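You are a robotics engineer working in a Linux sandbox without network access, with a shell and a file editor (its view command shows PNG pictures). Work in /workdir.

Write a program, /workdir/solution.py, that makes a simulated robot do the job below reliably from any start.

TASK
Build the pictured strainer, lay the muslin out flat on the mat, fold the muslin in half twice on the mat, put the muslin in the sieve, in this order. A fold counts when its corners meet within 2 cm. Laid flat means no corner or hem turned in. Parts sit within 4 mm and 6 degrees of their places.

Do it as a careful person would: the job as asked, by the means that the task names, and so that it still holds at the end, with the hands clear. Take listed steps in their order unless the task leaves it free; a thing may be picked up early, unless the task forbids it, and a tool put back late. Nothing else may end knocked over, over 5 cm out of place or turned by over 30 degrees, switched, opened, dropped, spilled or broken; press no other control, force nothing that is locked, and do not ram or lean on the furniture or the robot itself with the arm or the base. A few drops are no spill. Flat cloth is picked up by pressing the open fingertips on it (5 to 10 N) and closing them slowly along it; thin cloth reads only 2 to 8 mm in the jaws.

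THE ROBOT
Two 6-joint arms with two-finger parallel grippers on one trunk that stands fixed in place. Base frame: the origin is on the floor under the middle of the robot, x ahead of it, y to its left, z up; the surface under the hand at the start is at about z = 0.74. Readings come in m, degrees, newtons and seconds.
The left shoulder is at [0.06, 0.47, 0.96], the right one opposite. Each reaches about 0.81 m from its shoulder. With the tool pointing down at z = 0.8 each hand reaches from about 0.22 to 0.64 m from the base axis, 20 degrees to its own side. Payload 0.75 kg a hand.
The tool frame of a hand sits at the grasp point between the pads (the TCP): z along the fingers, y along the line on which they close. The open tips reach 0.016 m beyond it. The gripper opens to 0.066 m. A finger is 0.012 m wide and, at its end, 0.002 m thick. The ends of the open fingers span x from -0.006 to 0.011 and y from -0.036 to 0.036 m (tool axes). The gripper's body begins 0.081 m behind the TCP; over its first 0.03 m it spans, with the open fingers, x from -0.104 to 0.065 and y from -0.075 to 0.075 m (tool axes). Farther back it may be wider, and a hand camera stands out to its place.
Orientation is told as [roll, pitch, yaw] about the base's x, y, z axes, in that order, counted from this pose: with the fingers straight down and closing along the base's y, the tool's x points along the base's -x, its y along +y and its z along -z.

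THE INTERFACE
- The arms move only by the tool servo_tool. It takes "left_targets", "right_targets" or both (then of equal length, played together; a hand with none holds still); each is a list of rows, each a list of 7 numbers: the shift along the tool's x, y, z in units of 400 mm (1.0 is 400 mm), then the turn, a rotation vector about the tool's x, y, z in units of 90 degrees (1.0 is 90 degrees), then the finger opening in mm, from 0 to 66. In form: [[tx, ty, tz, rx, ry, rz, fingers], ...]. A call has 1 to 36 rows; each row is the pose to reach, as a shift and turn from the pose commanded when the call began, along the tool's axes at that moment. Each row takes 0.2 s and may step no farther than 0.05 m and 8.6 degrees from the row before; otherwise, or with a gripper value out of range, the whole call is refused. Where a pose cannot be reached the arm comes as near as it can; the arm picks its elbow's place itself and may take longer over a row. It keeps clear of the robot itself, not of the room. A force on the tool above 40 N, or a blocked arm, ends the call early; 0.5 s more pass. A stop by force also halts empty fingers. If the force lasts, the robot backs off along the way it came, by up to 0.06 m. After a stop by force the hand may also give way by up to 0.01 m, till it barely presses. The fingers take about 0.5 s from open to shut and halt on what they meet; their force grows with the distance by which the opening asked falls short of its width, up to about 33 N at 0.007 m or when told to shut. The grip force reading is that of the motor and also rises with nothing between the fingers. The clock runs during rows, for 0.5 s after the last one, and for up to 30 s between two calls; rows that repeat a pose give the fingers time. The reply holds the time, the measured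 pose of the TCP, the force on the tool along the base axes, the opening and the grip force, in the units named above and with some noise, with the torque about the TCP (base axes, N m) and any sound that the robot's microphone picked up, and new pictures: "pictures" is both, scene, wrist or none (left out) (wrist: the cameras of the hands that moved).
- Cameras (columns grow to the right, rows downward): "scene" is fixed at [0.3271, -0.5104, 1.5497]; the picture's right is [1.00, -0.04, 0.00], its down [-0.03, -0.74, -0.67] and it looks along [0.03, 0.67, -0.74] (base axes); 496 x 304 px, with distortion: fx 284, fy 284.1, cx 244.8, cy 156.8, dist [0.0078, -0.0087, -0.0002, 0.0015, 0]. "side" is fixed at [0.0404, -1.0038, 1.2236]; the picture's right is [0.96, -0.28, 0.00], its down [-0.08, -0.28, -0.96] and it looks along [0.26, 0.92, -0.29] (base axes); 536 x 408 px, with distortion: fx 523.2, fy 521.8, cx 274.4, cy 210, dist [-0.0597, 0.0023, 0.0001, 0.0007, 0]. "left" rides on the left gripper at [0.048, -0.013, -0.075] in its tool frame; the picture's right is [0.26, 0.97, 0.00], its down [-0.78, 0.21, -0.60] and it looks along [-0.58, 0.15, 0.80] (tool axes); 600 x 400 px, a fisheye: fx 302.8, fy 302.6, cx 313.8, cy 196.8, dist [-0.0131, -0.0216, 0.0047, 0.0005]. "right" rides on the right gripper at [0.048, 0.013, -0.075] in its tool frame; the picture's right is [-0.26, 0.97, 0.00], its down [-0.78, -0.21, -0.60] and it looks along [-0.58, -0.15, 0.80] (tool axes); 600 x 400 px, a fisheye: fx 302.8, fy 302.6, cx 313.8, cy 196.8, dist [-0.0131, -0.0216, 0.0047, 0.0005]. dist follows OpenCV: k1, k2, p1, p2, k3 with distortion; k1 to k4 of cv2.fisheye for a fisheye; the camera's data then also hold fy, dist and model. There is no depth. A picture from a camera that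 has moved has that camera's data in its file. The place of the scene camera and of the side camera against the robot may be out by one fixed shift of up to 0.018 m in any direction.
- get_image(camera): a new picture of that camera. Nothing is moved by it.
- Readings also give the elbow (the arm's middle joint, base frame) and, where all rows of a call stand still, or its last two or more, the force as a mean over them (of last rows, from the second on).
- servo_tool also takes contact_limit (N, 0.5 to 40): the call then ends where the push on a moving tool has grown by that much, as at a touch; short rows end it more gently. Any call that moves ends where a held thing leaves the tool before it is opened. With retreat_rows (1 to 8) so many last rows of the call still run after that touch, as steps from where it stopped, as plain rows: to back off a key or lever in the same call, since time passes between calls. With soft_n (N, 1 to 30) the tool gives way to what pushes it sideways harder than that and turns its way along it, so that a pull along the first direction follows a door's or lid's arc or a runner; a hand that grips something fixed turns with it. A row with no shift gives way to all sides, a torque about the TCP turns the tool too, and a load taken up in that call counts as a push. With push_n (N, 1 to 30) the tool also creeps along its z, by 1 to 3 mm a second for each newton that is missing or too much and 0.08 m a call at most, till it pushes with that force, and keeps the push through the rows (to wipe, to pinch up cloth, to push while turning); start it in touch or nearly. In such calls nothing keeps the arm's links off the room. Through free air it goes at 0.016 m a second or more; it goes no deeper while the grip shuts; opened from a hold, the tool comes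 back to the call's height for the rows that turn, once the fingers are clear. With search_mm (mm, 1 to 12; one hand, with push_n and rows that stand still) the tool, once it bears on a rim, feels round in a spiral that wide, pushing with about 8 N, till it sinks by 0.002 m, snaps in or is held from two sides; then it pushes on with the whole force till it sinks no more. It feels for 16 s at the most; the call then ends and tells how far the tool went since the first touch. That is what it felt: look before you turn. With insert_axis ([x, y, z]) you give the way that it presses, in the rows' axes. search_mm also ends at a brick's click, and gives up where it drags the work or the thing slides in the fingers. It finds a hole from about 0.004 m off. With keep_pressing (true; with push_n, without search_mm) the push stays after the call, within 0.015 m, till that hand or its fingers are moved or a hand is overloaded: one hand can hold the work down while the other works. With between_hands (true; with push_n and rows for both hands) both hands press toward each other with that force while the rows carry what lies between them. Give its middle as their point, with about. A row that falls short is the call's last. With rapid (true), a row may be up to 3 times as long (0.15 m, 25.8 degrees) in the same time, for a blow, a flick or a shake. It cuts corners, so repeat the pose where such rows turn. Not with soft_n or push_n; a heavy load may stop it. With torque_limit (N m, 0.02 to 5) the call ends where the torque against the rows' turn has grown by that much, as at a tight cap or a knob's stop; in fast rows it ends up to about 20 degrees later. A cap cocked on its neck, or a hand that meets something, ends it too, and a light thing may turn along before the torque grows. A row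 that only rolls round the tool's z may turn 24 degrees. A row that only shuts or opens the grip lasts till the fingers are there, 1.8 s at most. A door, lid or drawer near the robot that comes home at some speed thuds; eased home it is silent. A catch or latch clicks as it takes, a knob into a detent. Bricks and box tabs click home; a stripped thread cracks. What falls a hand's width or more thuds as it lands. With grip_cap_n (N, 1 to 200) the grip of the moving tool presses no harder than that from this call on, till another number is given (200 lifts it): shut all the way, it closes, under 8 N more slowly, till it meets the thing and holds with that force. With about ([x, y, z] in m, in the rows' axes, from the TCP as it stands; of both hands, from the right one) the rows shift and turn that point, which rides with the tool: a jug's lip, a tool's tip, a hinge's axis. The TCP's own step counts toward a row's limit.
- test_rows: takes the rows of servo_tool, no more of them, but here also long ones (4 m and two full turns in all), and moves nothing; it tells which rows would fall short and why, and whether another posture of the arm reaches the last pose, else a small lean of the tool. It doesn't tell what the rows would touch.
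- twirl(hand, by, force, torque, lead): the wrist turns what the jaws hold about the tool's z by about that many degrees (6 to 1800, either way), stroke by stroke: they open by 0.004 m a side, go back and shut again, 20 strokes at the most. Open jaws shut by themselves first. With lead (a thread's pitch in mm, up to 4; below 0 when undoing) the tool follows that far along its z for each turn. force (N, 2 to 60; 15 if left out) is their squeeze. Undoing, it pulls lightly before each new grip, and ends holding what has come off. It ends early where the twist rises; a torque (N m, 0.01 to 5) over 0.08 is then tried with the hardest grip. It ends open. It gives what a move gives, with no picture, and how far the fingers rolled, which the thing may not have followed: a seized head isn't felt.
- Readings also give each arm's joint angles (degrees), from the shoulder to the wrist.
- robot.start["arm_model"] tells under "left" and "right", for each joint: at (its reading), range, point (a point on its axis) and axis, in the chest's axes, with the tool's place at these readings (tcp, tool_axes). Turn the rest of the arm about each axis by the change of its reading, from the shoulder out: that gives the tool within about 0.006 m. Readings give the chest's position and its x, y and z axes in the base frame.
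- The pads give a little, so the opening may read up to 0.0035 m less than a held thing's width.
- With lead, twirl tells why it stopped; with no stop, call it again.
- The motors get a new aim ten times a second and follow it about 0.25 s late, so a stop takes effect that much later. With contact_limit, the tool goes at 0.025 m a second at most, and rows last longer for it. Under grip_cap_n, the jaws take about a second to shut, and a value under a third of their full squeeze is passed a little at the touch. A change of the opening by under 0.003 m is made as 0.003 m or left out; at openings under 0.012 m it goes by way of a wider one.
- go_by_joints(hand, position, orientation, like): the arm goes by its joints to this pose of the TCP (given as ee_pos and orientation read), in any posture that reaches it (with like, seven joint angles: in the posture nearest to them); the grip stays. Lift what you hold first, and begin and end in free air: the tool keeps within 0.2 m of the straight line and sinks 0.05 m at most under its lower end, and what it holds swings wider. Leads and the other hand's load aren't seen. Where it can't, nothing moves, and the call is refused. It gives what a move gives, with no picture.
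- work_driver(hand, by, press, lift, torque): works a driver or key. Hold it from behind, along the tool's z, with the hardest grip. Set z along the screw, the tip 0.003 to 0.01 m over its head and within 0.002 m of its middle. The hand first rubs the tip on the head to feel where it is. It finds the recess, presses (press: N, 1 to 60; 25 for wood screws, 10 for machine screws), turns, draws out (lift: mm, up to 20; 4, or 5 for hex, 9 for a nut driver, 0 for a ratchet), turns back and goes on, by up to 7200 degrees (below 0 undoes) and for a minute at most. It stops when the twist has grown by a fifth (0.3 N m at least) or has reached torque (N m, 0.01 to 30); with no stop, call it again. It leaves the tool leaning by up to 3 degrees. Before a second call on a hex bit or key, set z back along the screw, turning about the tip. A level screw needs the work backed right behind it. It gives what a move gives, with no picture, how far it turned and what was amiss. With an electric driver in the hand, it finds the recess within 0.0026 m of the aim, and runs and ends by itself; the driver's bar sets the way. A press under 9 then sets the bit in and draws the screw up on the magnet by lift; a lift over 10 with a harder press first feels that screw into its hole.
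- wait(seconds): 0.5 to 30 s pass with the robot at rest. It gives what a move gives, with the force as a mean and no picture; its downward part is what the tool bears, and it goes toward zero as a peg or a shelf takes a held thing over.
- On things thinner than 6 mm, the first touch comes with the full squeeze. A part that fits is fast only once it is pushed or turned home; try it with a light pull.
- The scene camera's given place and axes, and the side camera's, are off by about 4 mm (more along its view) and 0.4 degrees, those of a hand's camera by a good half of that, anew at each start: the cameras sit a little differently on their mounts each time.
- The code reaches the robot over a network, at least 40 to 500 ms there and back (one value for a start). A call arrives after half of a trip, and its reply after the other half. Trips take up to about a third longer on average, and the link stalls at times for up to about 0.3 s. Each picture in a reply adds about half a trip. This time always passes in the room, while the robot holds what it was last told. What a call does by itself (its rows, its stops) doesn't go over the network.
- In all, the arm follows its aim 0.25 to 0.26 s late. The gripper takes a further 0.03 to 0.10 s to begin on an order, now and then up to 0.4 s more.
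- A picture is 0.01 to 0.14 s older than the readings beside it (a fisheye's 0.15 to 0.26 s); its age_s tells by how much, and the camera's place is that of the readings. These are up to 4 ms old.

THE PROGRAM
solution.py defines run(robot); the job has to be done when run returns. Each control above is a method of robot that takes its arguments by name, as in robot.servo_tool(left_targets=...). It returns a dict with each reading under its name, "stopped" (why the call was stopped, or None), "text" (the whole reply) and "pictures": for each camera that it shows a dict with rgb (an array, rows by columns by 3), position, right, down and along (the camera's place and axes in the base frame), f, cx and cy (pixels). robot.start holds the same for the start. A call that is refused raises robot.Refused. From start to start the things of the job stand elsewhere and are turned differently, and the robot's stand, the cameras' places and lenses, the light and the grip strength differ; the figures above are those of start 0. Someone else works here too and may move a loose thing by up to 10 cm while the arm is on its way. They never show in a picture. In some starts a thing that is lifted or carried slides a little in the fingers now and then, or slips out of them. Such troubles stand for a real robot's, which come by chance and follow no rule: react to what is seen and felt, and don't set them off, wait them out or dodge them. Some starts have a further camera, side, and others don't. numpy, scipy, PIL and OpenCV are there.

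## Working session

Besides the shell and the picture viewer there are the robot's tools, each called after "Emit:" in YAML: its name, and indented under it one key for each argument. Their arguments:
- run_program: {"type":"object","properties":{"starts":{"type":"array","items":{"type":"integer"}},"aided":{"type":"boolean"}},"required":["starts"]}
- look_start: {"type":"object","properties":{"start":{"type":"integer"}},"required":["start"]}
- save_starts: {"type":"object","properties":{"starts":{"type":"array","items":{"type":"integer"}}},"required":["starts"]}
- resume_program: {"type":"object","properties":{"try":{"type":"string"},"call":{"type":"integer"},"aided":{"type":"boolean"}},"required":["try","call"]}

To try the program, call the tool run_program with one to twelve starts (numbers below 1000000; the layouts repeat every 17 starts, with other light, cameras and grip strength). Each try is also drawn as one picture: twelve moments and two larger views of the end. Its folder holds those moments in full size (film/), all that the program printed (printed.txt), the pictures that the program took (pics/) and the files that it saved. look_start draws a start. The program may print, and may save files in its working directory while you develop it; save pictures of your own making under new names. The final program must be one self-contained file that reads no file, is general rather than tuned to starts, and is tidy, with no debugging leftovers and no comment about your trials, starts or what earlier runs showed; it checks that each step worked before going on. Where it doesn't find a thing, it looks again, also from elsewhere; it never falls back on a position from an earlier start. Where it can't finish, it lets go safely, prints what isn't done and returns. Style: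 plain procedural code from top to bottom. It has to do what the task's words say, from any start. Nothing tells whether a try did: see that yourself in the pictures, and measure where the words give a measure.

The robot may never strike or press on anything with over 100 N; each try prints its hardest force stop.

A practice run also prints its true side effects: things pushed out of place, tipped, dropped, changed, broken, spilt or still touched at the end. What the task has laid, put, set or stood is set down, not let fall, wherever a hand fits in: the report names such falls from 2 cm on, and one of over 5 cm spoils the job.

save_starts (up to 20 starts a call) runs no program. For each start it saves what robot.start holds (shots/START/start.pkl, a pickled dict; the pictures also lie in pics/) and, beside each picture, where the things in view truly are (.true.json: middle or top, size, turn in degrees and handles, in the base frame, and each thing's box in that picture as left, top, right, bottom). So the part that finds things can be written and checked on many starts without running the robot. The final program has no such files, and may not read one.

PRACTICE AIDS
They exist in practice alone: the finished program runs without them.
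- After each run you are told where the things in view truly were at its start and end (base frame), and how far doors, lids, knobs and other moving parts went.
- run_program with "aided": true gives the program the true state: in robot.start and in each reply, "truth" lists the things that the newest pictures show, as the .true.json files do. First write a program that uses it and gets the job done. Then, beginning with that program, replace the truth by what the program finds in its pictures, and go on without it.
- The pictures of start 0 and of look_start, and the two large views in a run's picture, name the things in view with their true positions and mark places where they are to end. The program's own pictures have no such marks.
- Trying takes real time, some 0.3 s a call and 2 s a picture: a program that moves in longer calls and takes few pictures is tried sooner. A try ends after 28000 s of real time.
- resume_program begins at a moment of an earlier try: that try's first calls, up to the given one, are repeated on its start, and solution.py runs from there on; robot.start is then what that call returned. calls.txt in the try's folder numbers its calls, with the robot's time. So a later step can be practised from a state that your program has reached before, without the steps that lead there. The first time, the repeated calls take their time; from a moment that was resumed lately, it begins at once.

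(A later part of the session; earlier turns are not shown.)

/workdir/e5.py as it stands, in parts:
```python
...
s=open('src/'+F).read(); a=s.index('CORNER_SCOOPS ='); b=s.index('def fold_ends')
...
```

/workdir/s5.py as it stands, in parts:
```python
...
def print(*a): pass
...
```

Emit:
run_program:
  starts: [87,88,89,90,91,92,93,94,95,96,97,98]
  aided: true

```text
start 87: the program ran to its end; ended at 831 s after 263 calls; force stops 0; side effects: none; picture: runs/044_start87/film.png
truly, at the start (base frame, m): strainer base middle [0.298, 0.404, 0.748], turned -93.0 degrees; drip dish middle [0.596, 0.55, 0.76], turned -85.0 degrees; catch can middle [0.511, 0.578, 0.774], turned -85.0 degrees; strainer post middle [0.517, 0.694, 0.81], turned -85.0 degrees; strainer post middle [0.521, 0.649, 0.81], turned -85.0 degrees; strainer post middle [0.577, 0.699, 0.81], turned -85.0 degrees; strainer post middle [0.581, 0.654, 0.81], turned -85.0 degrees; tin hopper middle [0.342, 0.697, 0.784], turned -93.0 degrees; sieve middle [0.535, 0.376, 0.757], turned -98.0 degrees; muslin middle [0.555, -0.253, 0.754], its own corners [[0.544, -0.183, 0.741], [0.49, -0.228, 0.741], [0.584, -0.291, 0.767], [0.629, -0.221, 0.741]], 22% lying open; mat top [0.41, 0.046, 0.744], turned -109.0 degrees; sieve top [0.535, 0.376, 0.744], turned -98.0 degrees; mat middle [0.41, 0.046, 0.742], turned -109.0 degrees
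truly, at the end (base frame, m): strainer base middle [0.298, 0.404, 0.748], turned -93.0 degrees; drip dish middle [0.596, 0.55, 0.76], turned -85.0 degrees; catch can middle [0.511, 0.578, 0.774], turned -85.0 degrees; strainer post middle [0.517, 0.694, 0.81], turned -85.0 degrees; strainer post middle [0.521, 0.649, 0.81], turned -85.0 degrees; strainer post middle [0.577, 0.699, 0.81], turned -85.0 degrees; strainer post middle [0.581, 0.654, 0.81], turned -85.0 degrees; tin hopper middle [0.342, 0.697, 0.784], turned -93.0 degrees; sieve middle [0.535, 0.376, 0.757], turned -98.0 degrees; muslin middle [0.436, 0.082, 0.754], its own corners [[0.447, 0.146, 0.745], [0.464, 0.093, 0.745], [0.436, 0.157, 0.745], [0.436, 0.161, 0.745]], 22% lying open; mat top [0.409, 0.047, 0.744], turned -109.0 degrees; sieve top [0.535, 0.376, 0.744], turned -98.0 degrees; mat middle [0.409, 0.047, 0.742], turned -109.0 degrees
wall 3019 cpu 15 [262 827.7] RUINED

start 88: the program ran to its end; ended at 864 s after 290 calls; force stops 0; side effects: none; picture: runs/044_start88/film.png
truly, at the start (base frame, m): strainer base middle [0.322, 0.379, 0.748], turned -101.0 degrees; drip dish middle [0.576, 0.545, 0.76], turned -90.0 degrees; catch can middle [0.494, 0.58, 0.774], turned -90.0 degrees; strainer post middle [0.51, 0.695, 0.81], turned -90.0 degrees; strainer post middle [0.51, 0.65, 0.81], turned -90.0 degrees; strainer post middle [0.57, 0.695, 0.81], turned -90.0 degrees; strainer post middle [0.57, 0.65, 0.81], turned -90.0 degrees; tin hopper middle [0.321, 0.698, 0.784], turned -91.0 degrees; sieve middle [0.552, 0.385, 0.757], turned -94.0 degrees; muslin middle [0.555, -0.253, 0.754], its own corners [[0.544, -0.183, 0.741], [0.49, -0.228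, 0.741], [0.584, -0.291, 0.767], [0.629, -0.221, 0.741]], 22% lying open; mat top [0.428, 0.028, 0.744], turned -97.0 degrees; sieve top [0.552, 0.385, 0.744], turned -94.0 degrees; mat middle [0.428, 0.028, 0.742], turned -97.0 degrees; leg board middle [0.54, 0.61, 0.75], turned -90.0 degrees
truly, at the end (base frame, m): strainer base middle [0.322, 0.379, 0.748], turned -101.0 degrees; drip dish middle [0.576, 0.545, 0.76], turned -90.0 degrees; catch can middle [0.494, 0.58, 0.774], turned -90.0 degrees; strainer post middle [0.51, 0.695, 0.81], turned -90.0 degrees; strainer post middle [0.51, 0.65, 0.81], turned -90.0 degrees; strainer post middle [0.57, 0.695, 0.81], turned -90.0 degrees; strainer post middle [0.57, 0.65, 0.81], turned -90.0 degrees; tin hopper middle [0.321, 0.698, 0.784], turned -91.0 degrees; sieve middle [0.552, 0.385, 0.757], turned -94.0 degrees; muslin middle [0.432, 0.067, 0.754], its own corners [[0.425, 0.141, 0.775], [0.43, 0.14, 0.745], [0.433, 0.141, 0.764], [0.433, 0.141, 0.765]], 22% lying open; mat top [0.419, 0.01, 0.744], turned -95.0 degrees; sieve top [0.552, 0.385, 0.744], turned -94.0 degrees; mat middle [0.419, 0.01, 0.742], turned -95.0 degrees
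wall 3191 cpu 19 [289 860.5] F2 putback   L2 -32 -14  1 | U2   3  -2 20 | U1   3  -2 21 | L1  -3   4 31 | spread 30 planar 8

start 89: the program ran to its end; ended at 879 s after 302 calls; force stops 0; side effects: none; picture: runs/044_start89/film.png
truly, at the start (base frame, m): strainer base middle [0.309, 0.37, 0.748], turned -89.0 degrees; drip dish middle [0.579, 0.554, 0.76], turned -90.0 degrees; catch can middle [0.497, 0.589, 0.774], turned -90.0 degrees; strainer post middle [0.513, 0.704, 0.81], turned -90.0 degrees; strainer post middle [0.513, 0.659, 0.81], turned -90.0 degrees; strainer post middle [0.573, 0.704, 0.81], turned -90.0 degrees; strainer post middle [0.573, 0.659, 0.81], turned -90.0 degrees; tin hopper middle [0.344, 0.689, 0.784], turned -92.0 degrees; sieve middle [0.535, 0.37, 0.757], turned -85.0 degrees; muslin middle [0.555, -0.253, 0.754], its own corners [[0.544, -0.183, 0.741], [0.49, -0.228, 0.741], [0.584, -0.291, 0.767], [0.629, -0.221, 0.741]], 22% lying open; mat top [0.417, 0.051, 0.744], turned -101.0 degrees; sieve top [0.535, 0.37, 0.744], turned -85.0 degrees; mat middle [0.417, 0.051, 0.742], turned -101.0 degrees; hopper board middle [0.344, 0.689, 0.772], turned -92.0 degrees; yellow t-shirt middle [0.542, 0.881, 0.773], its own corners (two of the hem, then the upper outer ends) [[0.557, 0.925, 0.741], [0.562, 0.87, 0.741], [0.561, 0.782, 0.741], [0.491, 0.926, 0.741]], the middle of its top edge [0.54, 0.851, 0.797], 19% lying open
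truly, at the end (base frame, m): strainer base middle [0.309, 0.37, 0.748], turned -89.0 degrees; drip dish middle [0.579, 0.554, 0.76], turned -90.0 degrees; catch can middle [0.497, 0.589, 0.774], turned -90.0 degrees; strainer post middle [0.513, 0.704, 0.81], turned -90.0 degrees; strainer post middle [0.513, 0.659, 0.81], turned -90.0 degrees; strainer post middle [0.573, 0.704, 0.81], turned -90.0 degrees; strainer post middle [0.573, 0.659, 0.81], turned -90.0 degrees; tin hopper middle [0.344, 0.689, 0.784], turned -92.0 degrees; sieve middle [0.535, 0.37, 0.757], turned -85.0 degrees; muslin middle [0.437, 0.076, 0.75], its own corners [[0.429, 0.164, 0.747], [0.431, 0.148, 0.753], [0.428, 0.147, 0.759], [0.444, 0.141, 0.745]], 26% lying open; mat top [0.415, 0.047, 0.744], turned -101.0 degrees; sieve top [0.535, 0.37, 0.744], turned -85.0 degrees; mat middle [0.415, 0.047, 0.742], turned -101.0 degrees
wall 3379 cpu 18 [301 875.5] F2 putback   L2  -7 -23  1 | U2   9  26  3 | U1  -3  15  9 | L1  -5  16 15 | spread 28 planar 27

start 90: the program ran to its end; ended at 730 s after 260 calls; force stops 0; side effects: none; picture: runs/044_start90/film.png
truly, at the start (base frame, m): strainer base middle [0.332, 0.385, 0.748], turned -89.0 degrees; drip dish middle [0.584, 0.542, 0.76], turned -94.0 degrees; catch can middle [0.504, 0.583, 0.774], turned -94.0 degrees; strainer post middle [0.528, 0.697, 0.81], turned -94.0 degrees; strainer post middle [0.525, 0.652, 0.81], turned -94.0 degrees; strainer post middle [0.588, 0.692, 0.81], turned -94.0 degrees; strainer post middle [0.585, 0.647, 0.81], turned -94.0 degrees; tin hopper middle [0.314, 0.655, 0.784], turned -90.0 degrees; sieve middle [0.532, 0.363, 0.757], turned -87.0 degrees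; muslin middle [0.555, -0.253, 0.754], its own corners [[0.544, -0.183, 0.741], [0.49, -0.228, 0.741], [0.584, -0.291, 0.767], [0.629, -0.221, 0.741]], 22% lying open; mat top [0.396, 0.011, 0.744], turned -77.0 degrees; sieve top [0.532, 0.363, 0.744], turned -87.0 degrees; mat middle [0.396, 0.011, 0.742], turned -77.0 degrees; hopper board middle [0.314, 0.655, 0.772], turned -90.0 degrees
truly, at the end (base frame, m): strainer base middle [0.332, 0.385, 0.748], turned -89.0 degrees; drip dish middle [0.584, 0.542, 0.76], turned -94.0 degrees; catch can middle [0.504, 0.583, 0.774], turned -94.0 degrees; strainer post middle [0.528, 0.697, 0.81], turned -94.0 degrees; strainer post middle [0.525, 0.652, 0.81], turned -94.0 degrees; strainer post middle [0.588, 0.692, 0.81], turned -94.0 degrees; strainer post middle [0.585, 0.647, 0.81], turned -94.0 degrees; tin hopper middle [0.314, 0.655, 0.784], turned -90.0 degrees; sieve middle [0.532, 0.363, 0.757], turned -87.0 degrees; muslin middle [0.333, -0.089, 0.755], its own corners [[0.318, -0.043, 0.767], [0.298, -0.029, 0.745], [0.313, -0.062, 0.745], [0.29, -0.174, 0.743]], 24% lying open; mat top [0.394, 0.008, 0.744], turned -76.0 degrees; sieve top [0.532, 0.363, 0.744], turned -87.0 degrees; hopper board middle [0.314, 0.655, 0.772], turned -90.0 degrees
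wall 2739 cpu 14 [259 726.0] RUINED

start 91: the program ran to its end; ended at 875 s after 310 calls; force stops 0; side effects: none; picture: runs/044_start91/film.png
truly, at the start (base frame, m): strainer base middle [0.317, 0.357, 0.748], turned -92.0 degrees; drip dish middle [0.571, 0.547, 0.76], turned -94.0 degrees; catch can middle [0.492, 0.589, 0.774], turned -94.0 degrees; strainer post middle [0.517, 0.702, 0.81], turned -94.0 degrees; strainer post middle [0.513, 0.657, 0.81], turned -94.0 degrees; strainer post middle [0.577, 0.697, 0.81], turned -94.0 degrees; strainer post middle [0.573, 0.653, 0.81], turned -94.0 degrees; tin hopper middle [0.335, 0.638, 0.784], turned -90.0 degrees; sieve middle [0.534, 0.366, 0.757], turned -75.0 degrees; muslin middle [0.555, -0.253, 0.754], its own corners [[0.544, -0.183, 0.741], [0.49, -0.228, 0.741], [0.584, -0.291, 0.767], [0.629, -0.221, 0.741]], 22% lying open; mat top [0.397, 0.057, 0.744], turned -89.0 degrees; sieve top [0.534, 0.366, 0.744], turned -75.0 degrees; mat middle [0.397, 0.057, 0.742], turned -89.0 degrees; hopper board middle [0.335, 0.638, 0.772], turned -90.0 degrees
truly, at the end (base frame, m): strainer base middle [0.317, 0.357, 0.748], turned -92.0 degrees; drip dish middle [0.571, 0.547, 0.76], turned -94.0 degrees; catch can middle [0.492, 0.589, 0.774], turned -94.0 degrees; strainer post middle [0.517, 0.702, 0.81], turned -94.0 degrees; strainer post middle [0.513, 0.657, 0.81], turned -94.0 degrees; strainer post middle [0.577, 0.697, 0.81], turned -94.0 degrees; strainer post middle [0.573, 0.653, 0.81], turned -94.0 degrees; tin hopper middle [0.335, 0.638, 0.784], turned -90.0 degrees; sieve middle [0.534, 0.366, 0.757], turned -75.0 degrees; muslin middle [0.43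, 0.082, 0.752], its own corners [[0.401, 0.156, 0.765], [0.422, 0.162, 0.758], [0.41, 0.137, 0.748], [0.419, 0.149, 0.744]], 24% lying open; mat top [0.386, 0.042, 0.744], turned -88.0 degrees; sieve top [0.534, 0.366, 0.744], turned -75.0 degrees; mat middle [0.386, 0.042, 0.742], turned -88.0 degrees; hopper board middle [0.335, 0.638, 0.772], turned -90.0 degrees
wall 3240 cpu 17 [309 871.9] F2 putback   L2 -30  -1  0 | U2 -15  -0  4 | U1  12   6 14 | L1  -5  19 21 | spread 29 planar 28

start 92: the program ran to its end; ended at 649 s after 205 calls; force stops 0; side effects: none; picture: runs/044_start92/film.png
truly, at the start (base frame, m): strainer base middle [0.304, 0.397, 0.748], turned -94.0 degrees; drip dish middle [0.576, 0.545, 0.76], turned -90.0 degrees; catch can middle [0.494, 0.58, 0.774], turned -90.0 degrees; strainer post middle [0.51, 0.695, 0.81], turned -90.0 degrees; strainer post middle [0.51, 0.65, 0.81], turned -90.0 degrees; strainer post middle [0.57, 0.695, 0.81], turned -90.0 degrees; strainer post middle [0.57, 0.65, 0.81], turned -90.0 degrees; tin hopper middle [0.308, 0.692, 0.784], turned -86.0 degrees; sieve middle [0.514, 0.369, 0.757], turned -96.0 degrees; muslin middle [0.555, -0.253, 0.754], its own corners [[0.544, -0.183, 0.741], [0.49, -0.228, 0.741], [0.584, -0.291, 0.767], [0.629, -0.221, 0.741]], 22% lying open; mat top [0.42, 0.081, 0.744], turned -88.0 degrees; sieve top [0.514, 0.369, 0.744], turned -96.0 degrees; mat middle [0.42, 0.081, 0.742], turned -88.0 degrees; hopper board middle [0.308, 0.692, 0.772], turned -86.0 degrees; yellow t-shirt middle [0.542, 0.881, 0.773], its own corners (two of the hem, then the upper outer ends) [[0.557, 0.925, 0.741], [0.562, 0.87, 0.741], [0.561, 0.782, 0.741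], [0.491, 0.926, 0.741]], the middle of its top edge [0.54, 0.851, 0.797], 19% lying open
truly, at the end (base frame, m): strainer base middle [0.304, 0.397, 0.748], turned -94.0 degrees; drip dish middle [0.576, 0.545, 0.76], turned -90.0 degrees; catch can middle [0.494, 0.58, 0.774], turned -90.0 degrees; strainer post middle [0.51, 0.695, 0.81], turned -90.0 degrees; strainer post middle [0.51, 0.65, 0.81], turned -90.0 degrees; strainer post middle [0.57, 0.695, 0.81], turned -90.0 degrees; strainer post middle [0.57, 0.65, 0.81], turned -90.0 degrees; tin hopper middle [0.308, 0.692, 0.784], turned -86.0 degrees; sieve middle [0.514, 0.369, 0.757], turned -96.0 degrees; muslin middle [0.423, 0.068, 0.745], its own corners [[0.539, 0.193, 0.749], [0.296, 0.186, 0.753], [0.306, -0.054, 0.754], [0.541, -0.039, 0.752]], 99% lying open; mat top [0.419, 0.081, 0.744], turned -88.0 degrees; sieve top [0.514, 0.369, 0.744], turned -96.0 degrees; mat middle [0.419, 0.081, 0.742], turned -88.0 degrees
wall 2333 cpu 16 [204 644.6] GIVEUP LATE

start 93: the program ran to its end; ended at 909 s after 304 calls; force stops 0; side effects: none; picture: runs/044_start93/film.png
truly, at the start (base frame, m): strainer base middle [0.311, 0.392, 0.748], turned -99.0 degrees; drip dish middle [0.596, 0.557, 0.76], turned -85.0 degrees; catch can middle [0.511, 0.585, 0.774], turned -85.0 degrees; strainer post middle [0.518, 0.701, 0.81], turned -85.0 degrees; strainer post middle [0.522, 0.656, 0.81], turned -85.0 degrees; strainer post middle [0.578, 0.706, 0.81], turned -85.0 degrees; strainer post middle [0.582, 0.661, 0.81], turned -85.0 degrees; tin hopper middle [0.318, 0.679, 0.784], turned -96.0 degrees; sieve middle [0.545, 0.365, 0.757], turned -104.0 degrees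; muslin middle [0.555, -0.253, 0.754], its own corners [[0.544, -0.183, 0.741], [0.49, -0.228, 0.741], [0.584, -0.291, 0.767], [0.629, -0.221, 0.741]], 22% lying open; mat top [0.381, 0.051, 0.744], turned -83.0 degrees; sieve top [0.545, 0.365, 0.744], turned -104.0 degrees; mat middle [0.381, 0.051, 0.742], turned -83.0 degrees; hopper board middle [0.318, 0.679, 0.772], turned -96.0 degrees
truly, at the end (base frame, m): strainer base middle [0.311, 0.392, 0.748], turned -99.0 degrees; drip dish middle [0.596, 0.557, 0.76], turned -85.0 degrees; catch can middle [0.511, 0.585, 0.774], turned -85.0 degrees; strainer post middle [0.518, 0.701, 0.81], turned -85.0 degrees; strainer post middle [0.522, 0.656, 0.81], turned -85.0 degrees; strainer post middle [0.578, 0.706, 0.81], turned -85.0 degrees; strainer post middle [0.582, 0.661, 0.81], turned -85.0 degrees; tin hopper middle [0.318, 0.679, 0.784], turned -96.0 degrees; sieve middle [0.545, 0.365, 0.757], turned -104.0 degrees; muslin middle [0.42, 0.104, 0.753], its own corners [[0.432, 0.175, 0.748], [0.424, 0.169, 0.746], [0.435, 0.164, 0.75], [0.431, 0.164, 0.749]], 23% lying open; mat top [0.378, 0.049, 0.744], turned -82.0 degrees; sieve top [0.545, 0.365, 0.744], turned -104.0 degrees; mat middle [0.378, 0.049, 0.742], turned -82.0 degrees
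wall 3399 cpu 18 [303 905.7] F2 putback   L2  -4 -15  2 | U2  10  -2  4 | U1   1  -9  5 | L1   3 -12  6 | spread 13 planar 12

start 94: the program ran to its end; ended at 904 s after 282 calls; force stops 0; side effects: none; picture: runs/044_start94/film.png
truly, at the start (base frame, m): strainer base middle [0.334, 0.371, 0.748], turned -91.0 degrees; drip dish middle [0.575, 0.546, 0.76], turned -89.0 degrees; catch can middle [0.492, 0.58, 0.774], turned -89.0 degrees; strainer post middle [0.507, 0.695, 0.81], turned -89.0 degrees; strainer post middle [0.507, 0.65, 0.81], turned -89.0 degrees; strainer post middle [0.567, 0.696, 0.81], turned -89.0 degrees; strainer post middle [0.567, 0.651, 0.81], turned -89.0 degrees; tin hopper middle [0.324, 0.645, 0.784], turned -79.0 degrees; sieve middle [0.54, 0.351, 0.757], turned -93.0 degrees; muslin middle [0.555, -0.253, 0.754], its own corners [[0.544, -0.183, 0.741], [0.49, -0.228, 0.741], [0.584, -0.291, 0.767], [0.629, -0.221, 0.741]], 22% lying open; mat top [0.424, 0.059, 0.744], turned -97.0 degrees; sieve top [0.54, 0.351, 0.744], turned -93.0 degrees; mat middle [0.424, 0.059, 0.742], turned -97.0 degrees; hopper board middle [0.324, 0.645, 0.772], turned -79.0 degrees
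truly, at the end (base frame, m): strainer base middle [0.334, 0.371, 0.748], turned -91.0 degrees; drip dish middle [0.575, 0.546, 0.76], turned -89.0 degrees; catch can middle [0.492, 0.58, 0.774], turned -89.0 degrees; strainer post middle [0.507, 0.695, 0.81], turned -89.0 degrees; strainer post middle [0.507, 0.65, 0.81], turned -89.0 degrees; strainer post middle [0.567, 0.696, 0.81], turned -89.0 degrees; strainer post middle [0.567, 0.651, 0.81], turned -89.0 degrees; tin hopper middle [0.324, 0.645, 0.784], turned -79.0 degrees; sieve middle [0.54, 0.351, 0.757], turned -93.0 degrees; muslin middle [0.465, 0.082, 0.754], its own corners [[0.475, 0.145, 0.754], [0.48, 0.125, 0.745], [0.465, 0.148, 0.755], [0.47, 0.148, 0.754]], 21% lying open; mat top [0.424, 0.059, 0.744], turned -97.0 degrees; sieve top [0.54, 0.351, 0.744], turned -93.0 degrees; mat middle [0.424, 0.059, 0.742], turned -97.0 degrees; hopper board middle [0.324, 0.645, 0.772], turned -79.0 degrees
wall 3238 cpu 18 [281 900.0] F2 putback   L2 -26 -45  1 | U2   8  26 11 | U1  11  23 10 | L1  12  17 10 | spread 29 planar 27

start 95: the program ran to its end; ended at 874 s after 321 calls; force stops 0; side effects: none; picture: runs/044_start95/film.png
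truly, at the start (base frame, m): strainer base middle [0.316, 0.353, 0.748], turned -96.0 degrees; drip dish middle [0.576, 0.545, 0.76], turned -90.0 degrees; catch can middle [0.494, 0.58, 0.774], turned -90.0 degrees; strainer post middle [0.51, 0.695, 0.81], turned -90.0 degrees; strainer post middle [0.51, 0.65, 0.81], turned -90.0 degrees; strainer post middle [0.57, 0.695, 0.81], turned -90.0 degrees; strainer post middle [0.57, 0.65, 0.81], turned -90.0 degrees; tin hopper middle [0.343, 0.636, 0.784], turned -88.0 degrees; sieve middle [0.588, 0.359, 0.757], turned -87.0 degrees; muslin middle [0.555, -0.253, 0.754], its own corners [[0.544, -0.183, 0.741], [0.49, -0.228, 0.741], [0.584, -0.291, 0.767], [0.629, -0.221, 0.741]], 22% lying open; mat top [0.388, 0.019, 0.744], turned -101.0 degrees; sieve top [0.588, 0.359, 0.744], turned -87.0 degrees; mat middle [0.388, 0.019, 0.742], turned -101.0 degrees; hopper board middle [0.343, 0.636, 0.772], turned -88.0 degrees; leg board middle [0.54, 0.61, 0.75], turned -90.0 degrees
truly, at the end (base frame, m): strainer base middle [0.316, 0.353, 0.748], turned -96.0 degrees; drip dish middle [0.576, 0.545, 0.76], turned -90.0 degrees; catch can middle [0.494, 0.58, 0.774], turned -90.0 degrees; strainer post middle [0.51, 0.695, 0.81], turned -90.0 degrees; strainer post middle [0.51, 0.65, 0.81], turned -90.0 degrees; strainer post middle [0.57, 0.695, 0.81], turned -90.0 degrees; strainer post middle [0.57, 0.65, 0.81], turned -90.0 degrees; tin hopper middle [0.343, 0.636, 0.784], turned -88.0 degrees; sieve middle [0.588, 0.359, 0.757], turned -87.0 degrees; muslin middle [0.39, 0.053, 0.751], its own corners [[0.394, 0.11, 0.757], [0.4, 0.111, 0.745], [0.401, 0.137, 0.75], [0.39, 0.109, 0.76]], 24% lying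 open; mat top [0.384, 0.015, 0.744], turned -101.0 degrees; sieve top [0.588, 0.359, 0.744], turned -87.0 degrees; hopper board middle [0.343, 0.636, 0.772], turned -88.0 degrees; mat middle [0.384, 0.015, 0.742], turned -101.0 degrees
wall 3296 cpu 18 [320 870.8] F2 putback   L2  -6 -16  1 | U2  20  17  6 | U1  -8   6 16 | L1  -5   4 13 | spread 32 planar 30

start 96: the program ran to its end; ended at 889 s after 324 calls; force stops 0; side effects: none; picture: runs/044_start96/film.png
truly, at the start (base frame, m): strainer base middle [0.317, 0.343, 0.748], turned -87.0 degrees; drip dish middle [0.597, 0.551, 0.76], turned -85.0 degrees; catch can middle [0.512, 0.578, 0.774], turned -85.0 degrees; strainer post middle [0.517, 0.694, 0.81], turned -85.0 degrees; strainer post middle [0.522, 0.649, 0.81], turned -85.0 degrees; strainer post middle [0.577, 0.7, 0.81], turned -85.0 degrees; strainer post middle [0.581, 0.655, 0.81], turned -85.0 degrees; tin hopper middle [0.341, 0.636, 0.784], turned -94.0 degrees; sieve middle [0.539, 0.364, 0.757], turned -79.0 degrees; muslin middle [0.555, -0.253, 0.754], its own corners [[0.544, -0.183, 0.741], [0.49, -0.228, 0.741], [0.584, -0.291, 0.767], [0.629, -0.221, 0.741]], 22% lying open; mat top [0.423, 0.035, 0.744], turned -88.0 degrees; sieve top [0.539, 0.364, 0.744], turned -79.0 degrees; mat middle [0.423, 0.035, 0.742], turned -88.0 degrees; hopper board middle [0.341, 0.636, 0.772], turned -94.0 degrees; yellow t-shirt middle [0.542, 0.881, 0.773], its own corners (two of the hem, then the upper outer ends) [[0.557, 0.925, 0.741], [0.562, 0.87, 0.741], [0.561, 0.782, 0.741], [0.491, 0.926, 0.741]], the middle of its top edge [0.54, 0.851, 0.797], 19% lying open
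truly, at the end (base frame, m): strainer base middle [0.317, 0.343, 0.748], turned -87.0 degrees; drip dish middle [0.597, 0.551, 0.76], turned -85.0 degrees; catch can middle [0.512, 0.578, 0.774], turned -85.0 degrees; strainer post middle [0.517, 0.694, 0.81], turned -85.0 degrees; strainer post middle [0.522, 0.649, 0.81], turned -85.0 degrees; strainer post middle [0.577, 0.7, 0.81], turned -85.0 degrees; strainer post middle [0.581, 0.655, 0.81], turned -85.0 degrees; tin hopper middle [0.341, 0.636, 0.784], turned -94.0 degrees; sieve middle [0.539, 0.364, 0.757], turned -79.0 degrees; muslin middle [0.455, 0.054, 0.753], its own corners [[0.46, 0.11, 0.762], [0.468, 0.11, 0.751], [0.468, 0.126, 0.745], [0.474, 0.099, 0.774]], 24% lying open; mat top [0.414, 0.026, 0.744], turned -86.0 degrees; sieve top [0.539, 0.364, 0.744], turned -79.0 degrees; hopper board middle [0.341, 0.636, 0.772], turned -94.0 degrees; mat middle [0.414, 0.026, 0.742], turned -86.0 degrees
wall 3209 cpu 17 [323 885.6] F2 putback   L2 -24 -52  7 | U2  12  10  1 | U1  -5 -12 30 | L1  -5   6 18 | spread 40 planar 28

start 97: the program ran to its end; ended at 890 s after 304 calls; force stops 0; side effects: none; picture: runs/044_start97/film.png
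truly, at the start (base frame, m): strainer base middle [0.32, 0.392, 0.748], turned -89.0 degrees; drip dish middle [0.57, 0.553, 0.76], turned -90.0 degrees; catch can middle [0.488, 0.588, 0.774], turned -90.0 degrees; strainer post middle [0.504, 0.703, 0.81], turned -90.0 degrees; strainer post middle [0.504, 0.658, 0.81], turned -90.0 degrees; strainer post middle [0.564, 0.703, 0.81], turned -90.0 degrees; strainer post middle [0.564, 0.658, 0.81], turned -90.0 degrees; tin hopper middle [0.338, 0.663, 0.784], turned -88.0 degrees; sieve middle [0.56, 0.37, 0.757], turned -89.0 degrees; muslin middle [0.555, -0.253, 0.754], its own corners [[0.544, -0.183, 0.741], [0.49, -0.228, 0.741], [0.584, -0.291, 0.767], [0.629, -0.221, 0.741]], 22% lying open; mat top [0.439, 0.06, 0.744], turned -70.0 degrees; sieve top [0.56, 0.37, 0.744], turned -89.0 degrees; mat middle [0.439, 0.06, 0.742], turned -70.0 degrees; hopper board middle [0.338, 0.663, 0.772], turned -88.0 degrees
truly, at the end (base frame, m): strainer base middle [0.32, 0.392, 0.748], turned -89.0 degrees; drip dish middle [0.57, 0.553, 0.76], turned -90.0 degrees; catch can middle [0.488, 0.588, 0.774], turned -90.0 degrees; strainer post middle [0.504, 0.703, 0.81], turned -90.0 degrees; strainer post middle [0.504, 0.658, 0.81], turned -90.0 degrees; strainer post middle [0.564, 0.703, 0.81], turned -90.0 degrees; strainer post middle [0.564, 0.658, 0.81], turned -90.0 degrees; tin hopper middle [0.338, 0.663, 0.784], turned -88.0 degrees; sieve middle [0.56, 0.37, 0.757], turned -89.0 degrees; muslin middle [0.474, 0.117, 0.75], its own corners [[0.491, 0.187, 0.759], [0.498, 0.196, 0.752], [0.472, 0.178, 0.745], [0.473, 0.19, 0.745]], 25% lying open; mat top [0.434, 0.054, 0.744], turned -68.0 degrees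; sieve top [0.56, 0.37, 0.744], turned -89.0 degrees; mat middle [0.434, 0.054, 0.742], turned -68.0 degrees; hopper board middle [0.338, 0.663, 0.772], turned -88.0 degrees
wall 3258 cpu 17 [303 886.9] F2 putback   L2  -4 -12  1 | U2  31  -7  8 | U1  20  -8 15 | L1   9   7  1 | spread 32 planar 32

start 98: the program ran to its end; ended at 906 s after 312 calls; force stops 0; side effects: none; picture: runs/044_start98/film.png
truly, at the start (base frame, m): strainer base middle [0.315, 0.342, 0.748], turned -91.0 degrees; drip dish middle [0.577, 0.543, 0.76], turned -91.0 degrees; catch can middle [0.495, 0.579, 0.774], turned -91.0 degrees; strainer post middle [0.513, 0.694, 0.81], turned -91.0 degrees; strainer post middle [0.512, 0.649, 0.81], turned -91.0 degrees; strainer post middle [0.573, 0.693, 0.81], turned -91.0 degrees; strainer post middle [0.572, 0.648, 0.81], turned -91.0 degrees; tin hopper middle [0.316, 0.659, 0.784], turned -83.0 degrees; sieve middle [0.575, 0.348, 0.757], turned -87.0 degrees; muslin middle [0.555, -0.253, 0.754], its own corners [[0.544, -0.183, 0.741], [0.49, -0.228, 0.741], [0.584, -0.291, 0.767], [0.629, -0.221, 0.741]], 22% lying open; mat top [0.403, 0.031, 0.744], turned -98.0 degrees; sieve top [0.575, 0.348, 0.744], turned -87.0 degrees; mat middle [0.403, 0.031, 0.742], turned -98.0 degrees; hopper board middle [0.316, 0.659, 0.772], turned -83.0 degrees
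truly, at the end (base frame, m): strainer base middle [0.315, 0.342, 0.748], turned -91.0 degrees; drip dish middle [0.577, 0.543, 0.76], turned -91.0 degrees; catch can middle [0.495, 0.579, 0.774], turned -91.0 degrees; strainer post middle [0.513, 0.694, 0.81], turned -91.0 degrees; strainer post middle [0.512, 0.649, 0.81], turned -91.0 degrees; strainer post middle [0.573, 0.693, 0.81], turned -91.0 degrees; strainer post middle [0.572, 0.648, 0.81], turned -91.0 degrees; tin hopper middle [0.316, 0.659, 0.784], turned -83.0 degrees; sieve middle [0.575, 0.348, 0.757], turned -87.0 degrees; muslin middle [0.437, 0.078, 0.75], its own corners [[0.454, 0.143, 0.745], [0.454, 0.146, 0.772], [0.429, 0.141, 0.756], [0.456, 0.156, 0.745]], 24% lying open; mat top [0.396, 0.025, 0.744], turned -96.0 degrees; sieve top [0.575, 0.348, 0.744], turned -87.0 degrees; mat middle [0.396, 0.025, 0.742], turned -96.0 degrees; hopper board middle [0.316, 0.659, 0.772], turned -83.0 degrees
wall 3302 cpu 16 [311 902.4] F2 putback   L2  11 -35  1 | U2  12   6  1 | U1 -17  19 12 | L1   2   2 28 | spread 33 planar 31
```

```bash
cd /workdir && cat > k13.py <<'E'
"""scoop variants"""
import re,glob,sys,numpy as np
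num=lambda s:[float(x) for x in re.findall(r'-?\d+\.?\d*(?:e-?\d+)?',s)]
def f2(l):
    return np.array([[float(q[:4]),float(q[4:8]),float(q[8:11])] for q in [re.sub(r'.*[LU][12]','',p) for p in l.split('|')[:4]]])
R=[]
for d in sorted(glob.glob('runs/044*')):
    last=None;cur=None;n=0
    for l in open(d+'/log.txt'):
        t=l.split('] ',1)[-1].strip()
        if t.startswith('carry (') and 'VAR' in t: cur={'k':int(t.split()[-1]),'d':d[-2:],'pre':last,'n':n};n+=1;R.append(cur)
        if cur is not None:
            if t.startswith('pressed'): cur['pz']=num(t)[6]
            if t.startswith('shut'): s=num(t);cur['op']=s[0]*1e3;cur['lag']=np.dot(s[1:3],[.65,.76]);cur['sz']=s[3]
            if t.startswith('zone'): a,b=num(t);cur['zone']=b/max(a,1)
            if t.startswith('F2 lifted'): cur['up']=''.join('#' if v>40 else '.' for v in f2(t)[:,2])
            if t.startswith('F2 putback'): cur['post']=f2(t)
        if t.startswith('F2 '): last=f2(t)
I=lambda a:' '.join('%3.0f%4.0f%3.0f;'%tuple(v) for v in a[1:])
for c in sorted(R,key=lambda c:(c['k'],c['n'])):
    print(c['k'],c['d'],c['n'],c.get('up','none'),'pz %3.1f sz %3.1f lag %3.0f op %3.1f z %.2f'%(c['pz'],c['sz'],c['lag'],c['op'],c.get('zone',-1)),'|',I(c['pre']),'>',I(c['post']) if 'post' in c else '')
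E
python3 k13.py
```

```text
0 91 0 #### pz 0.7 sz 0.8 lag   5 op 3.5 z 0.00 |   8   5  5;   4  -1  9;  -1   3  9; >   2   6  5;   2   2 13;  -3   9 22;
0 97 0 #### pz 1.9 sz 1.8 lag  -0 op 4.6 z 0.00 |   5  -5  1;   7  -6  3;  -1   2  1; >  13  -6  1;   8  -5 13;   9   3  8;
0 90 1 #### pz 1.3 sz 1.3 lag  -1 op 3.5 z 0.00 |  -4   7 14;  -6   9 14;   1  -6 26; >   1   7 11;   0  11  9;  -3   5 31;
0 96 1 #### pz 0.8 sz 0.6 lag   5 op 3.9 z 0.00 |   4  -3  2;   3  -7  3;  -3   9 15; >   9   1  1;   8  -4  3;   5  10 21;
0 89 2 #### pz -0.3 sz 0.3 lag   3 op 2.9 z 0.05 |   0  -2  4;  -2  -3  5;  -2  -0 10; >  -1   2  3;  -0  -1 10;  -2   5 20;
0 95 2 #### pz 0.3 sz 0.8 lag   7 op 7.0 z 0.00 |  17  24  4;  -2   8 10;  14  -3  9; >  10  16 14; -21   4 16;  -2  -4 25;
0 88 3 #### pz 1.2 sz 1.0 lag   6 op 6.5 z 0.07 |  -1  -1  5;  -1   2  6;  -4  -3  8; >  -1   1  4;  -3   7  3;  -7   8 13;
0 94 3 #### pz -0.1 sz 0.3 lag  12 op 6.8 z 0.00 |  -6  11  4;   3   8 14;   5  -4 12; >   3  13 10;   1  16 15;   7   7 22;
0 87 4 #### pz 0.7 sz 2.6 lag   3 op 3.6 z 0.00 | -17 -18  4;   2   4  3;   1   8  3; >  -8  -6  6;   1  18  3;   8  26 15;
0 93 4 .### pz 0.3 sz 1.9 lag   1 op 6.9 z 0.29 |   0  -6  6;   2  11 10;   6   0 20; >  -1   2  3;   2  12  6;   8   1  2;
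0 98 5 #### pz 0.4 sz 0.6 lag   3 op 4.4 z 0.00 |   2   8  3;   4   2 16;   4   6 23; >   2   4  3;   4  -4 16;   7   1 22;
0 91 6 #### pz 1.0 sz 0.7 lag   9 op 6.1 z 0.00 |  19   7  1;  12   3 10;   2   7 10; >  -1   8 13;  -4   5 21;  -5   8 24;
0 97 6 .### pz 2.0 sz 8.7 lag  -1 op 2.4 z 0.48 |  30  -2  1;  15  -6  5;  -6  15  1; >  18  -2  8;   8  -5 21;  -7  17  2;
0 96 7 #### pz 0.9 sz 1.0 lag  -3 op 3.2 z 0.00 |  24   8 12;  11  -4 17;   1  -1 12; >  21  11  3;  15  -3 21;   7   2 22;
0 95 8 #### pz 0.4 sz 0.5 lag   9 op 4.2 z 0.02 |  12  13  5;  -4   0 15;   2   2 18; >  18  22 11; -10  12 18;  -3   9 27;
0 98 11 #### pz 0.5 sz 0.7 lag   1 op 3.5 z 0.00 |  15   4  3; -12   7  8;   5  -4 19; >   9   5  1; -15  14 14;  -1   6 28;
1 98 0 #### pz 1.6 sz 0.6 lag   6 op 8.3 z 0.00 |   0   0  1;   6   1  2;   5  -3  6; >   6   2  7;   7   1 10;   6  -1 14;
1 91 1 #### pz 2.0 sz 1.6 lag  11 op 8.3 z 0.00 |   2   6  5;   2   2 13;  -3   9 22; >   2   9  6;   1   6 16;  -5  14 22;
1 97 1 #### pz 3.5 sz 3.2 lag   3 op 3.5 z 0.00 |  11  -5  1;  15  -4  2;  -1   9  1; >  13  -1  3;  16  -3  5;  12  10 10;
1 90 2 #### pz 2.5 sz 1.1 lag   9 op 8.5 z 0.09 |   3   6  5;  -1   9  4;   3  -2 11; >  30  21  1;  28  24  1;  33  18 26;
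1 96 2 #### pz 2.1 sz 0.5 lag   8 op 6.2 z 0.00 |  17   8  1;  12  -3  3;  -0  10  9; >  10   5  1;   8  -1 12;  -2  12 13;
1 89 3 #### pz 1.2 sz 0.5 lag   1 op 2.7 z 0.00 |  -1   2  3;  -0  -1 10;  -2   5 20; >   2  13  1;  -3   5 13;  -8  12 25;
1 95 3 #### pz 1.7 sz 0.2 lag  10 op 6.4 z 0.03 |   4  18 14; -19  -3 13;   9  -2 13; >  12  15  9; -19   7 14;   1   5 23;
1 88 4 #### pz 2.9 sz 1.4 lag  -2 op 9.1 z 0.02 |   2   2  1;   1   3  1;  -3   4  5; >  -1   2  6;  -0   5  8;  -5   8 14;
1 94 4 #### pz 1.4 sz 1.0 lag   3 op 2.9 z 0.00 |  -1   9  4;  -3   9  9;   5  -3  9; >   9  20  7;  10  24 13;  17  16 20;
1 87 5 #### pz 1.5 sz 2.2 lag   3 op 7.1 z 0.42 | -21 -32  1;   5  -3  8;   4  -2  9; > -22 -49  9;  -1 -14  1;   9 -12  4;
1 93 5 #### pz 0.9 sz 1.6 lag   3 op 3.4 z 0.00 |   0   0  2;   1   8  3;  10  -6  1; >  -2   1 11;   2   7 14;  10  -7 13;
1 98 6 #### pz 2.1 sz 0.5 lag   3 op 7.6 z 0.00 |   2   4  3;   4  -4 16;   7   1 22; >   2   9 10;   1   1 20;   2   6 27;
1 91 7 #### pz 2.1 sz 1.6 lag   2 op 3.4 z 0.00 |   8   4  6;   7  -1 12;   5   3 15; >   5   0 11;   6   3 22;  14   5 30;
1 97 7 .### pz 3.2 sz 3.5 lag  -1 op 3.2 z 0.66 |  18  -2  8;   8  -5 21;  -7  17  2; >  17  -6  4;   7  -4 24;  -6  18  5;
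1 96 8 #### pz 2.4 sz 1.3 lag  -2 op 3.9 z 0.00 |  26   8  7;  15  -4 17;  -3   4  8; >  11   5  0;   8  -0 27;   0  11 18;
1 95 9 #### pz 1.9 sz 1.2 lag   1 op 2.9 z 0.00 |  16  18  1;  -5   4 14;   4   1 19; >  11  17  6; -11   6 18;   1   1 23;
1 98 12 #### pz 1.8 sz 1.8 lag   2 op 4.8 z 0.00 |  19   1  1;  -7  10  8;  13  -8 19; >  12   6  1; -17  19 12;   2   2 28;
2 87 0 #### pz -1.4 sz -1.4 lag   0 op 3.6 z 0.00 |   8 -10  1;   3   5  1;   4   0  3; >  -3   3  7;  10  13 26;   3  13 26;
2 93 0 .### pz 0.8 sz 1.4 lag  -0 op 3.5 z 0.87 |   7   1  1;  -2   7  1;   0  -4  9; >  14 -18 12;   9  -4 14;   3  -5 15;
2 98 1 #### pz -0.9 sz -0.4 lag   1 op 4.6 z 0.00 |   6   2  7;   7   1 10;   6  -1 14; >   3  -2  4;   8 -10 10;   8 -13 12;
2 91 2 #### pz -0.6 sz -1.1 lag   3 op 4.6 z 0.00 |   3  14  1;   3   1  7;  -3   7 11; >   3   7  3;   5  -3  7;   1  -2 19;
2 97 2 .### pz 0.2 sz 0.3 lag   1 op 1.6 z 0.59 |  11  -0  1;  14  -2  2;   0  13  2; >  10  -5  0;  27 -12 17;  17  -3  9;
2 90 3 #### pz -0.5 sz -0.8 lag   1 op 2.0 z 0.00 |  42  29  4;  45  14  4;  42   5 11; >  37  31 10;  41  23  8;  45  13  9;
2 96 3 #### pz -0.8 sz -0.9 lag   2 op 4.8 z 0.00 |  10   5  1;   8  -1 12;  -2  12 13; >  16   1  1;  15 -11 13;  -0   5 13;
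2 89 4 #### pz -1.4 sz -1.7 lag  -1 op 5.9 z 0.00 |   4  11  3;  -3   1 10;  -5  -2 16; >   5  20 10;  -3  10 19;  -5  13 22;
2 95 4 #### pz -1.2 sz -1.1 lag   2 op 3.8 z 0.00 |  14  17  9; -10   3 13;  14   2  9; >   5  25 28; -17  10 29;   3  10 37;
2 88 5 #### pz 0.3 sz 0.7 lag  -5 op 6.2 z 0.00 |   2   1  2;   0   3  2;  -2   2  5; >   3  -2 20;   3  -2 21;  -3   4 31;
2 94 5 #### pz -0.3 sz -0.1 lag  -3 op 2.9 z 0.00 |  11  18  1;  13  16  5;  17   4  5; >   8  26 11;  11  23 10;  12  17 10;
2 87 6 #.## pz -1.4 sz -1.3 lag   1 op 4.3 z 0.00 | -28 -62  3;  -6 -18  1;   8   3  1; > -31 -55  2;  -6  -9  1;   2   1  1;
2 93 6 #### pz -0.5 sz -0.5 lag  -2 op 3.2 z 0.00 |  -2   1 11;   2   7 14;  10  -7 13; >   3   7 19;   4  17 18;   9  13 22;
2 98 7 #### pz 0.7 sz 0.2 lag  -5 op 5.5 z 0.00 |   2   9 10;   1   1 20;   2   6 27; >   3  15  5;   7  -1 31;   7  -2 35;
2 91 8 #### pz 0.7 sz 0.6 lag  -3 op 4.3 z 0.00 |   3  -1  5;   5   3  9;   8   4 12; >  -3   3 11;  -4  13 15;  11  16 23;
2 97 8 .### pz 1.4 sz 1.4 lag  -3 op 2.2 z 0.70 |  22  -4  3;  14 -12 15;  -4  11  3; >  31  -7  8;  20  -8 15;   9   7  1;
2 96 9 #### pz -0.8 sz -0.9 lag   2 op 4.6 z 0.00 |  11   5  0;   8  -0 27;   0  11 18; >  12  10  2;   2  -1 22;  -9  12  8;
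2 95 10 #### pz 0.1 sz -0.1 lag  -4 op 4.5 z 0.00 |  14  21  2;  -6   4 13;   6  -2 16; >  10  18 17; -11  -2 25;  -4  -9 37;
3 88 0 #### pz 2.0 sz 2.3 lag  13 op 7.7 z 0.00 |   5  -5  2;   3   8  1;   1  -1  6; >   2  -4 12;  -2  11  6;   1   3 11;
3 94 0 .### pz 0.4 sz 4.5 lag   1 op 3.1 z 0.94 |   7  -3  1;   6   5  3;  -0   6  7; >   4 -12  5;  -6   3  4;  -7   8  8;
3 87 1 .### pz 0.3 sz 1.1 lag   3 op 3.6 z 0.06 |   8 -11  0;   9   3  1;   5   5  1; >   1 -26  1;  10   3  1;   8   9  1;
3 93 1 #### pz 0.6 sz 3.5 lag   4 op 5.1 z 0.00 |  17 -18  1;   9  -0  1;  -1   3  6; >  -9 -11 11;  -9   7 18; -16  10 31;
3 98 2 #### pz 1.0 sz 1.3 lag   4 op 3.7 z 0.02 |  16  -1  1;  11  -1  7;   6   1  9; > -12  -1 11; -13 -10 29; -16  -4 33;
3 91 3 #### pz 1.3 sz 0.7 lag   4 op 3.7 z 0.00 |   3   7  3;   5  -3  7;   1  -2 19; >   3  10  5;   0   3 13;  -7  10 21;
3 97 3 .### pz 2.3 sz 3.3 lag  -4 op 1.4 z 0.07 |  11  -2  1;  15  -4 16;  -6  14  2; >  18  -5  3;  20  -5 10;   5  10  2;
3 90 4 ..## pz 2.7 sz 2.9 lag   1 op 2.5 z 1.00 |  31  32  5;  31  15  5;  35  -1 13; >  10  38  1;  19  21  8;  22  11 31;
3 96 4 .### pz 1.0 sz 1.5 lag  -3 op 3.0 z 1.00 |  17   3  1;   6  -4  8; -11  10  1; >  18  -1  1;   4   2  7; -20  16  3;
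3 89 5 #### pz -0.1 sz 0.3 lag   7 op 4.6 z 0.00 |   6  17  8;  -1   6  8;   1   6 10; >   9  26  3;  -3  15  9;  -5  16 15;
3 95 5 .### pz 0.6 sz 1.3 lag   9 op 3.8 z 0.80 |  14  28 16;   6  -2 18;  18   2 14; >  17   9  1;  -1  -6 25;  12 -13 34;
3 87 7 ..## pz 0.2 sz 0.4 lag   5 op 4.1 z 0.26 | -31 -56  2;   4  -9  1;   5  12  1; > -31 -63  1;  -1 -16  1;   3   3  1;
3 93 7 ..## pz 0.1 sz 2.7 lag   4 op 3.0 z 0.62 |   8  11  3;   8   7  6;  16  -6  4; >  11   8  3;  12  -3 10;   8  -2 12;
3 98 8 .### pz 0.8 sz 1.0 lag   4 op 8.0 z 1.00 |   6  16  1;   8  -2 13;   9  -5 13; >   4   3 17; -15 -13 26;  -8 -10 34;
3 91 9 ...# pz 1.5 sz 1.8 lag   4 op 8.3 z 1.00 |  -1 -10  3;   5   2  3;  13   3  6; >  20  -9  2;  33  -5  2;  29   5 10;
3 96 10 #### pz 1.3 sz 2.9 lag   2 op 6.4 z 0.21 |  17  10  2;   5  -3 14;  -5  14  6; >  22  10  4;   9  16 22;  -4  30 18;
3 95 11 #### pz 0.7 sz 0.6 lag   6 op 3.2 z 0.00 |  23  18  8;   2   1 17;   7   1 16; >  20  17  6;  -8   6 16;  -5   4 13;
4 89 0 #### pz 0.3 sz 2.9 lag  10 op 5.5 z 0.00 |  -1   1  4;  -1   2  5;  -7   2 12; >  -9   4  8;  -9   6  8; -11   6 24;
4 95 0 #### pz 1.2 sz 2.8 lag  11 op 4.8 z 0.00 |   3   6  1; -11   2  8;   1  -4  7; >   8  20  3; -11  20 16;   3  13 24;
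4 88 1 #### pz 2.0 sz 1.6 lag  12 op 4.3 z 0.00 |   1  -3  7;  -6   7  4;  -6  -3  6; >   0   1 12;  -2   9  8; -14   4  9;
4 94 1 #### pz 0.8 sz 5.2 lag   1 op 4.0 z 0.00 |   4 -12  5;  -6   3  4;  -7   8  8; >  10  -2  2;  10  10  8;   8  12 11;
4 87 2 #### pz 0.6 sz 1.4 lag  -0 op 3.6 z 0.00 |  -4 -27  1;   4   0  4;  -4   7  2; >  -6 -19  9;  14   3  8;  11  12  6;
4 93 2 #### pz 0.6 sz 0.9 lag   3 op 4.0 z 0.00 |  -2 -21  3;  -4  -2  4;  -6   1 11; >  -3  -1  5;  -3  17 12;  -1  17 21;
4 98 3 #### pz 1.4 sz 0.6 lag   2 op 3.0 z 0.00 |  -8   5  6;  -7   3 14; -10   6 14; >  -5   7 13;  -8   2 27; -12   9 26;
4 91 4 #### pz 1.5 sz 1.1 lag   3 op 3.8 z 0.00 |   3  11  9;  -2   2 20; -17   6 18; >   3   9  8;  -2   4 20;  -9   5 24;
4 97 4 .### pz 2.9 sz 2.2 lag   0 op 4.6 z 0.15 |  13  -0  1;  12   0 11;  -7  15  1; >  20  -4 15;  15  -8 27;   3   8  6;
4 90 5 #### pz 1.4 sz 2.5 lag   2 op 4.3 z 0.02 |   7  37 19;  -5  15 21;  -8  -7 24; >  17  41  5;   3  25 21;  -4   7 22;
4 96 5 #### pz 1.1 sz 4.6 lag   4 op 5.1 z 0.00 |  18  -1  1;   4  -2  9; -16  12  4; >  15   5  2;  10   5 18;  -2  19 10;
4 95 6 #### pz 0.9 sz 0.3 lag  13 op 6.4 z 0.00 |  16  20  7;  -6  -1 22;   7  -2 22; >  22   8 16; -11  -2 24;  -2  -4 27;
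4 93 8 #### pz 0.6 sz 0.4 lag   3 op 4.6 z 0.00 |   4   5  1;   5  -6  2;   7  -6  6; >  10  -2  4;   1  -9  5;   3 -12  6;
4 98 9 #### pz 1.2 sz 2.0 lag  -2 op 5.1 z 0.17 |   4  14 17; -12   1 19;   0  -2 16; >  10   8  9; -14   5 26;  -4   3 32;
4 91 10 #### pz 1.6 sz 1.7 lag   7 op 3.5 z 0.02 |  -9  -7  2;   4   3  7;  -8   8  5; > -15  -0  4;  12   6 14;  -5  19 21;
4 96 11 #### pz 1.6 sz 1.1 lag   2 op 4.1 z 0.15 |  18   7  2;  -3  -5 23;  -3   9 11; >  12  10  1;  -5 -12 30;  -5   6 18;
5 90 0 #### pz 1.6 sz 1.9 lag   9 op 5.0 z 0.00 |   8   5  8;  -2   7  3;  -2  -5 11; >  -4   7 14;  -6   9 14;   1  -6 26;
5 96 0 .### pz 1.0 sz 1.5 lag  -2 op 3.5 z 0.73 |  13   0  2;   9  -2  3;  -2   5  7; >  -7   1  4;  -5  -2  5; -16  14 19;
5 89 1 #### pz 0.0 sz 0.2 lag  11 op 7.1 z 0.00 |   3  -2  4;   3  -0  5;  -1  -1 15; >  -1  -1 18;  -7   3 14;  -7   5 22;
5 95 1 #### pz 0.7 sz 1.6 lag  10 op 3.5 z 0.00 |  12  19 11;  -7   9 15;  11  -3 14; >  15  22 13;  -5  11 14;  11   5 20;
5 88 2 ...# pz 1.5 sz 1.0 lag  11 op 8.4 z 1.00 |  -3   2  4;  -3   7  4;  -5  -2  7; >  -1  -2  6;  -2   2  7; -10  -4  8;
5 94 2 .### pz 0.7 sz 1.3 lag   1 op 3.5 z 0.86 |   9   5  1;   8   9  4;   5  -1  7; > -12   4 10;   5  10 22;   5   5 26;
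5 87 3 #### pz 0.1 sz 0.7 lag   3 op 2.9 z 0.00 |  -9 -16  4;   5   5  2;  -2  13  1; > -12 -14  9;   2  11  9;   5  17 16;
5 93 3 .### pz 1.0 sz 4.3 lag   1 op 4.3 z 0.52 |  -0  -6  1;   0   6  5;   9  -3 10; >   0  -6  6;   2  11 10;   6   0 20;
5 98 4 #### pz 0.7 sz 0.7 lag   3 op 8.3 z 0.00 |  -1   7  3;   0   0 10;  -1   2 11; >   2   8  3;   4   2 16;   4   6 23;
5 91 5 #### pz 0.9 sz 1.2 lag   5 op 4.5 z 0.00 |   3   9  5;   2   2 14;  -2   3 21; >   8   6 11;   7   3 20;   5   5 25;
5 97 5 .### pz 2.4 sz 1.3 lag   1 op 2.7 z 0.00 |  25  -3  6;  13  -4 18;  -5  12  1; >  32  -3  1;  20  -7  4;   2  10  1;
5 90 6 ###. pz 2.2 sz 1.2 lag   4 op 9.0 z 0.00 |  19  42  6;  10  15 17;  -2  -8 21; >  16  33  1;  18   8 23; -101 -54 -1;
5 96 6 #### pz 1.0 sz 3.4 lag   0 op 4.6 z 0.00 |  17   5  1;  10  -2 15;   0   8  8; >  14   9  1;  14   5 20;   5  17 14;
5 95 7 #### pz 0.6 sz 1.1 lag   3 op 3.5 z 0.00 |  27  13  6;  -1  -1 16;  10  -2 16; >  12  13  5;  -4   0 15;   2   2 18;
5 98 10 #### pz 0.9 sz 0.5 lag   3 op 7.8 z 0.00 |  17   3  6;  -5   4 14;   3  -2 20; >   9   6  7; -14  10 11;  -5   3 24;
```

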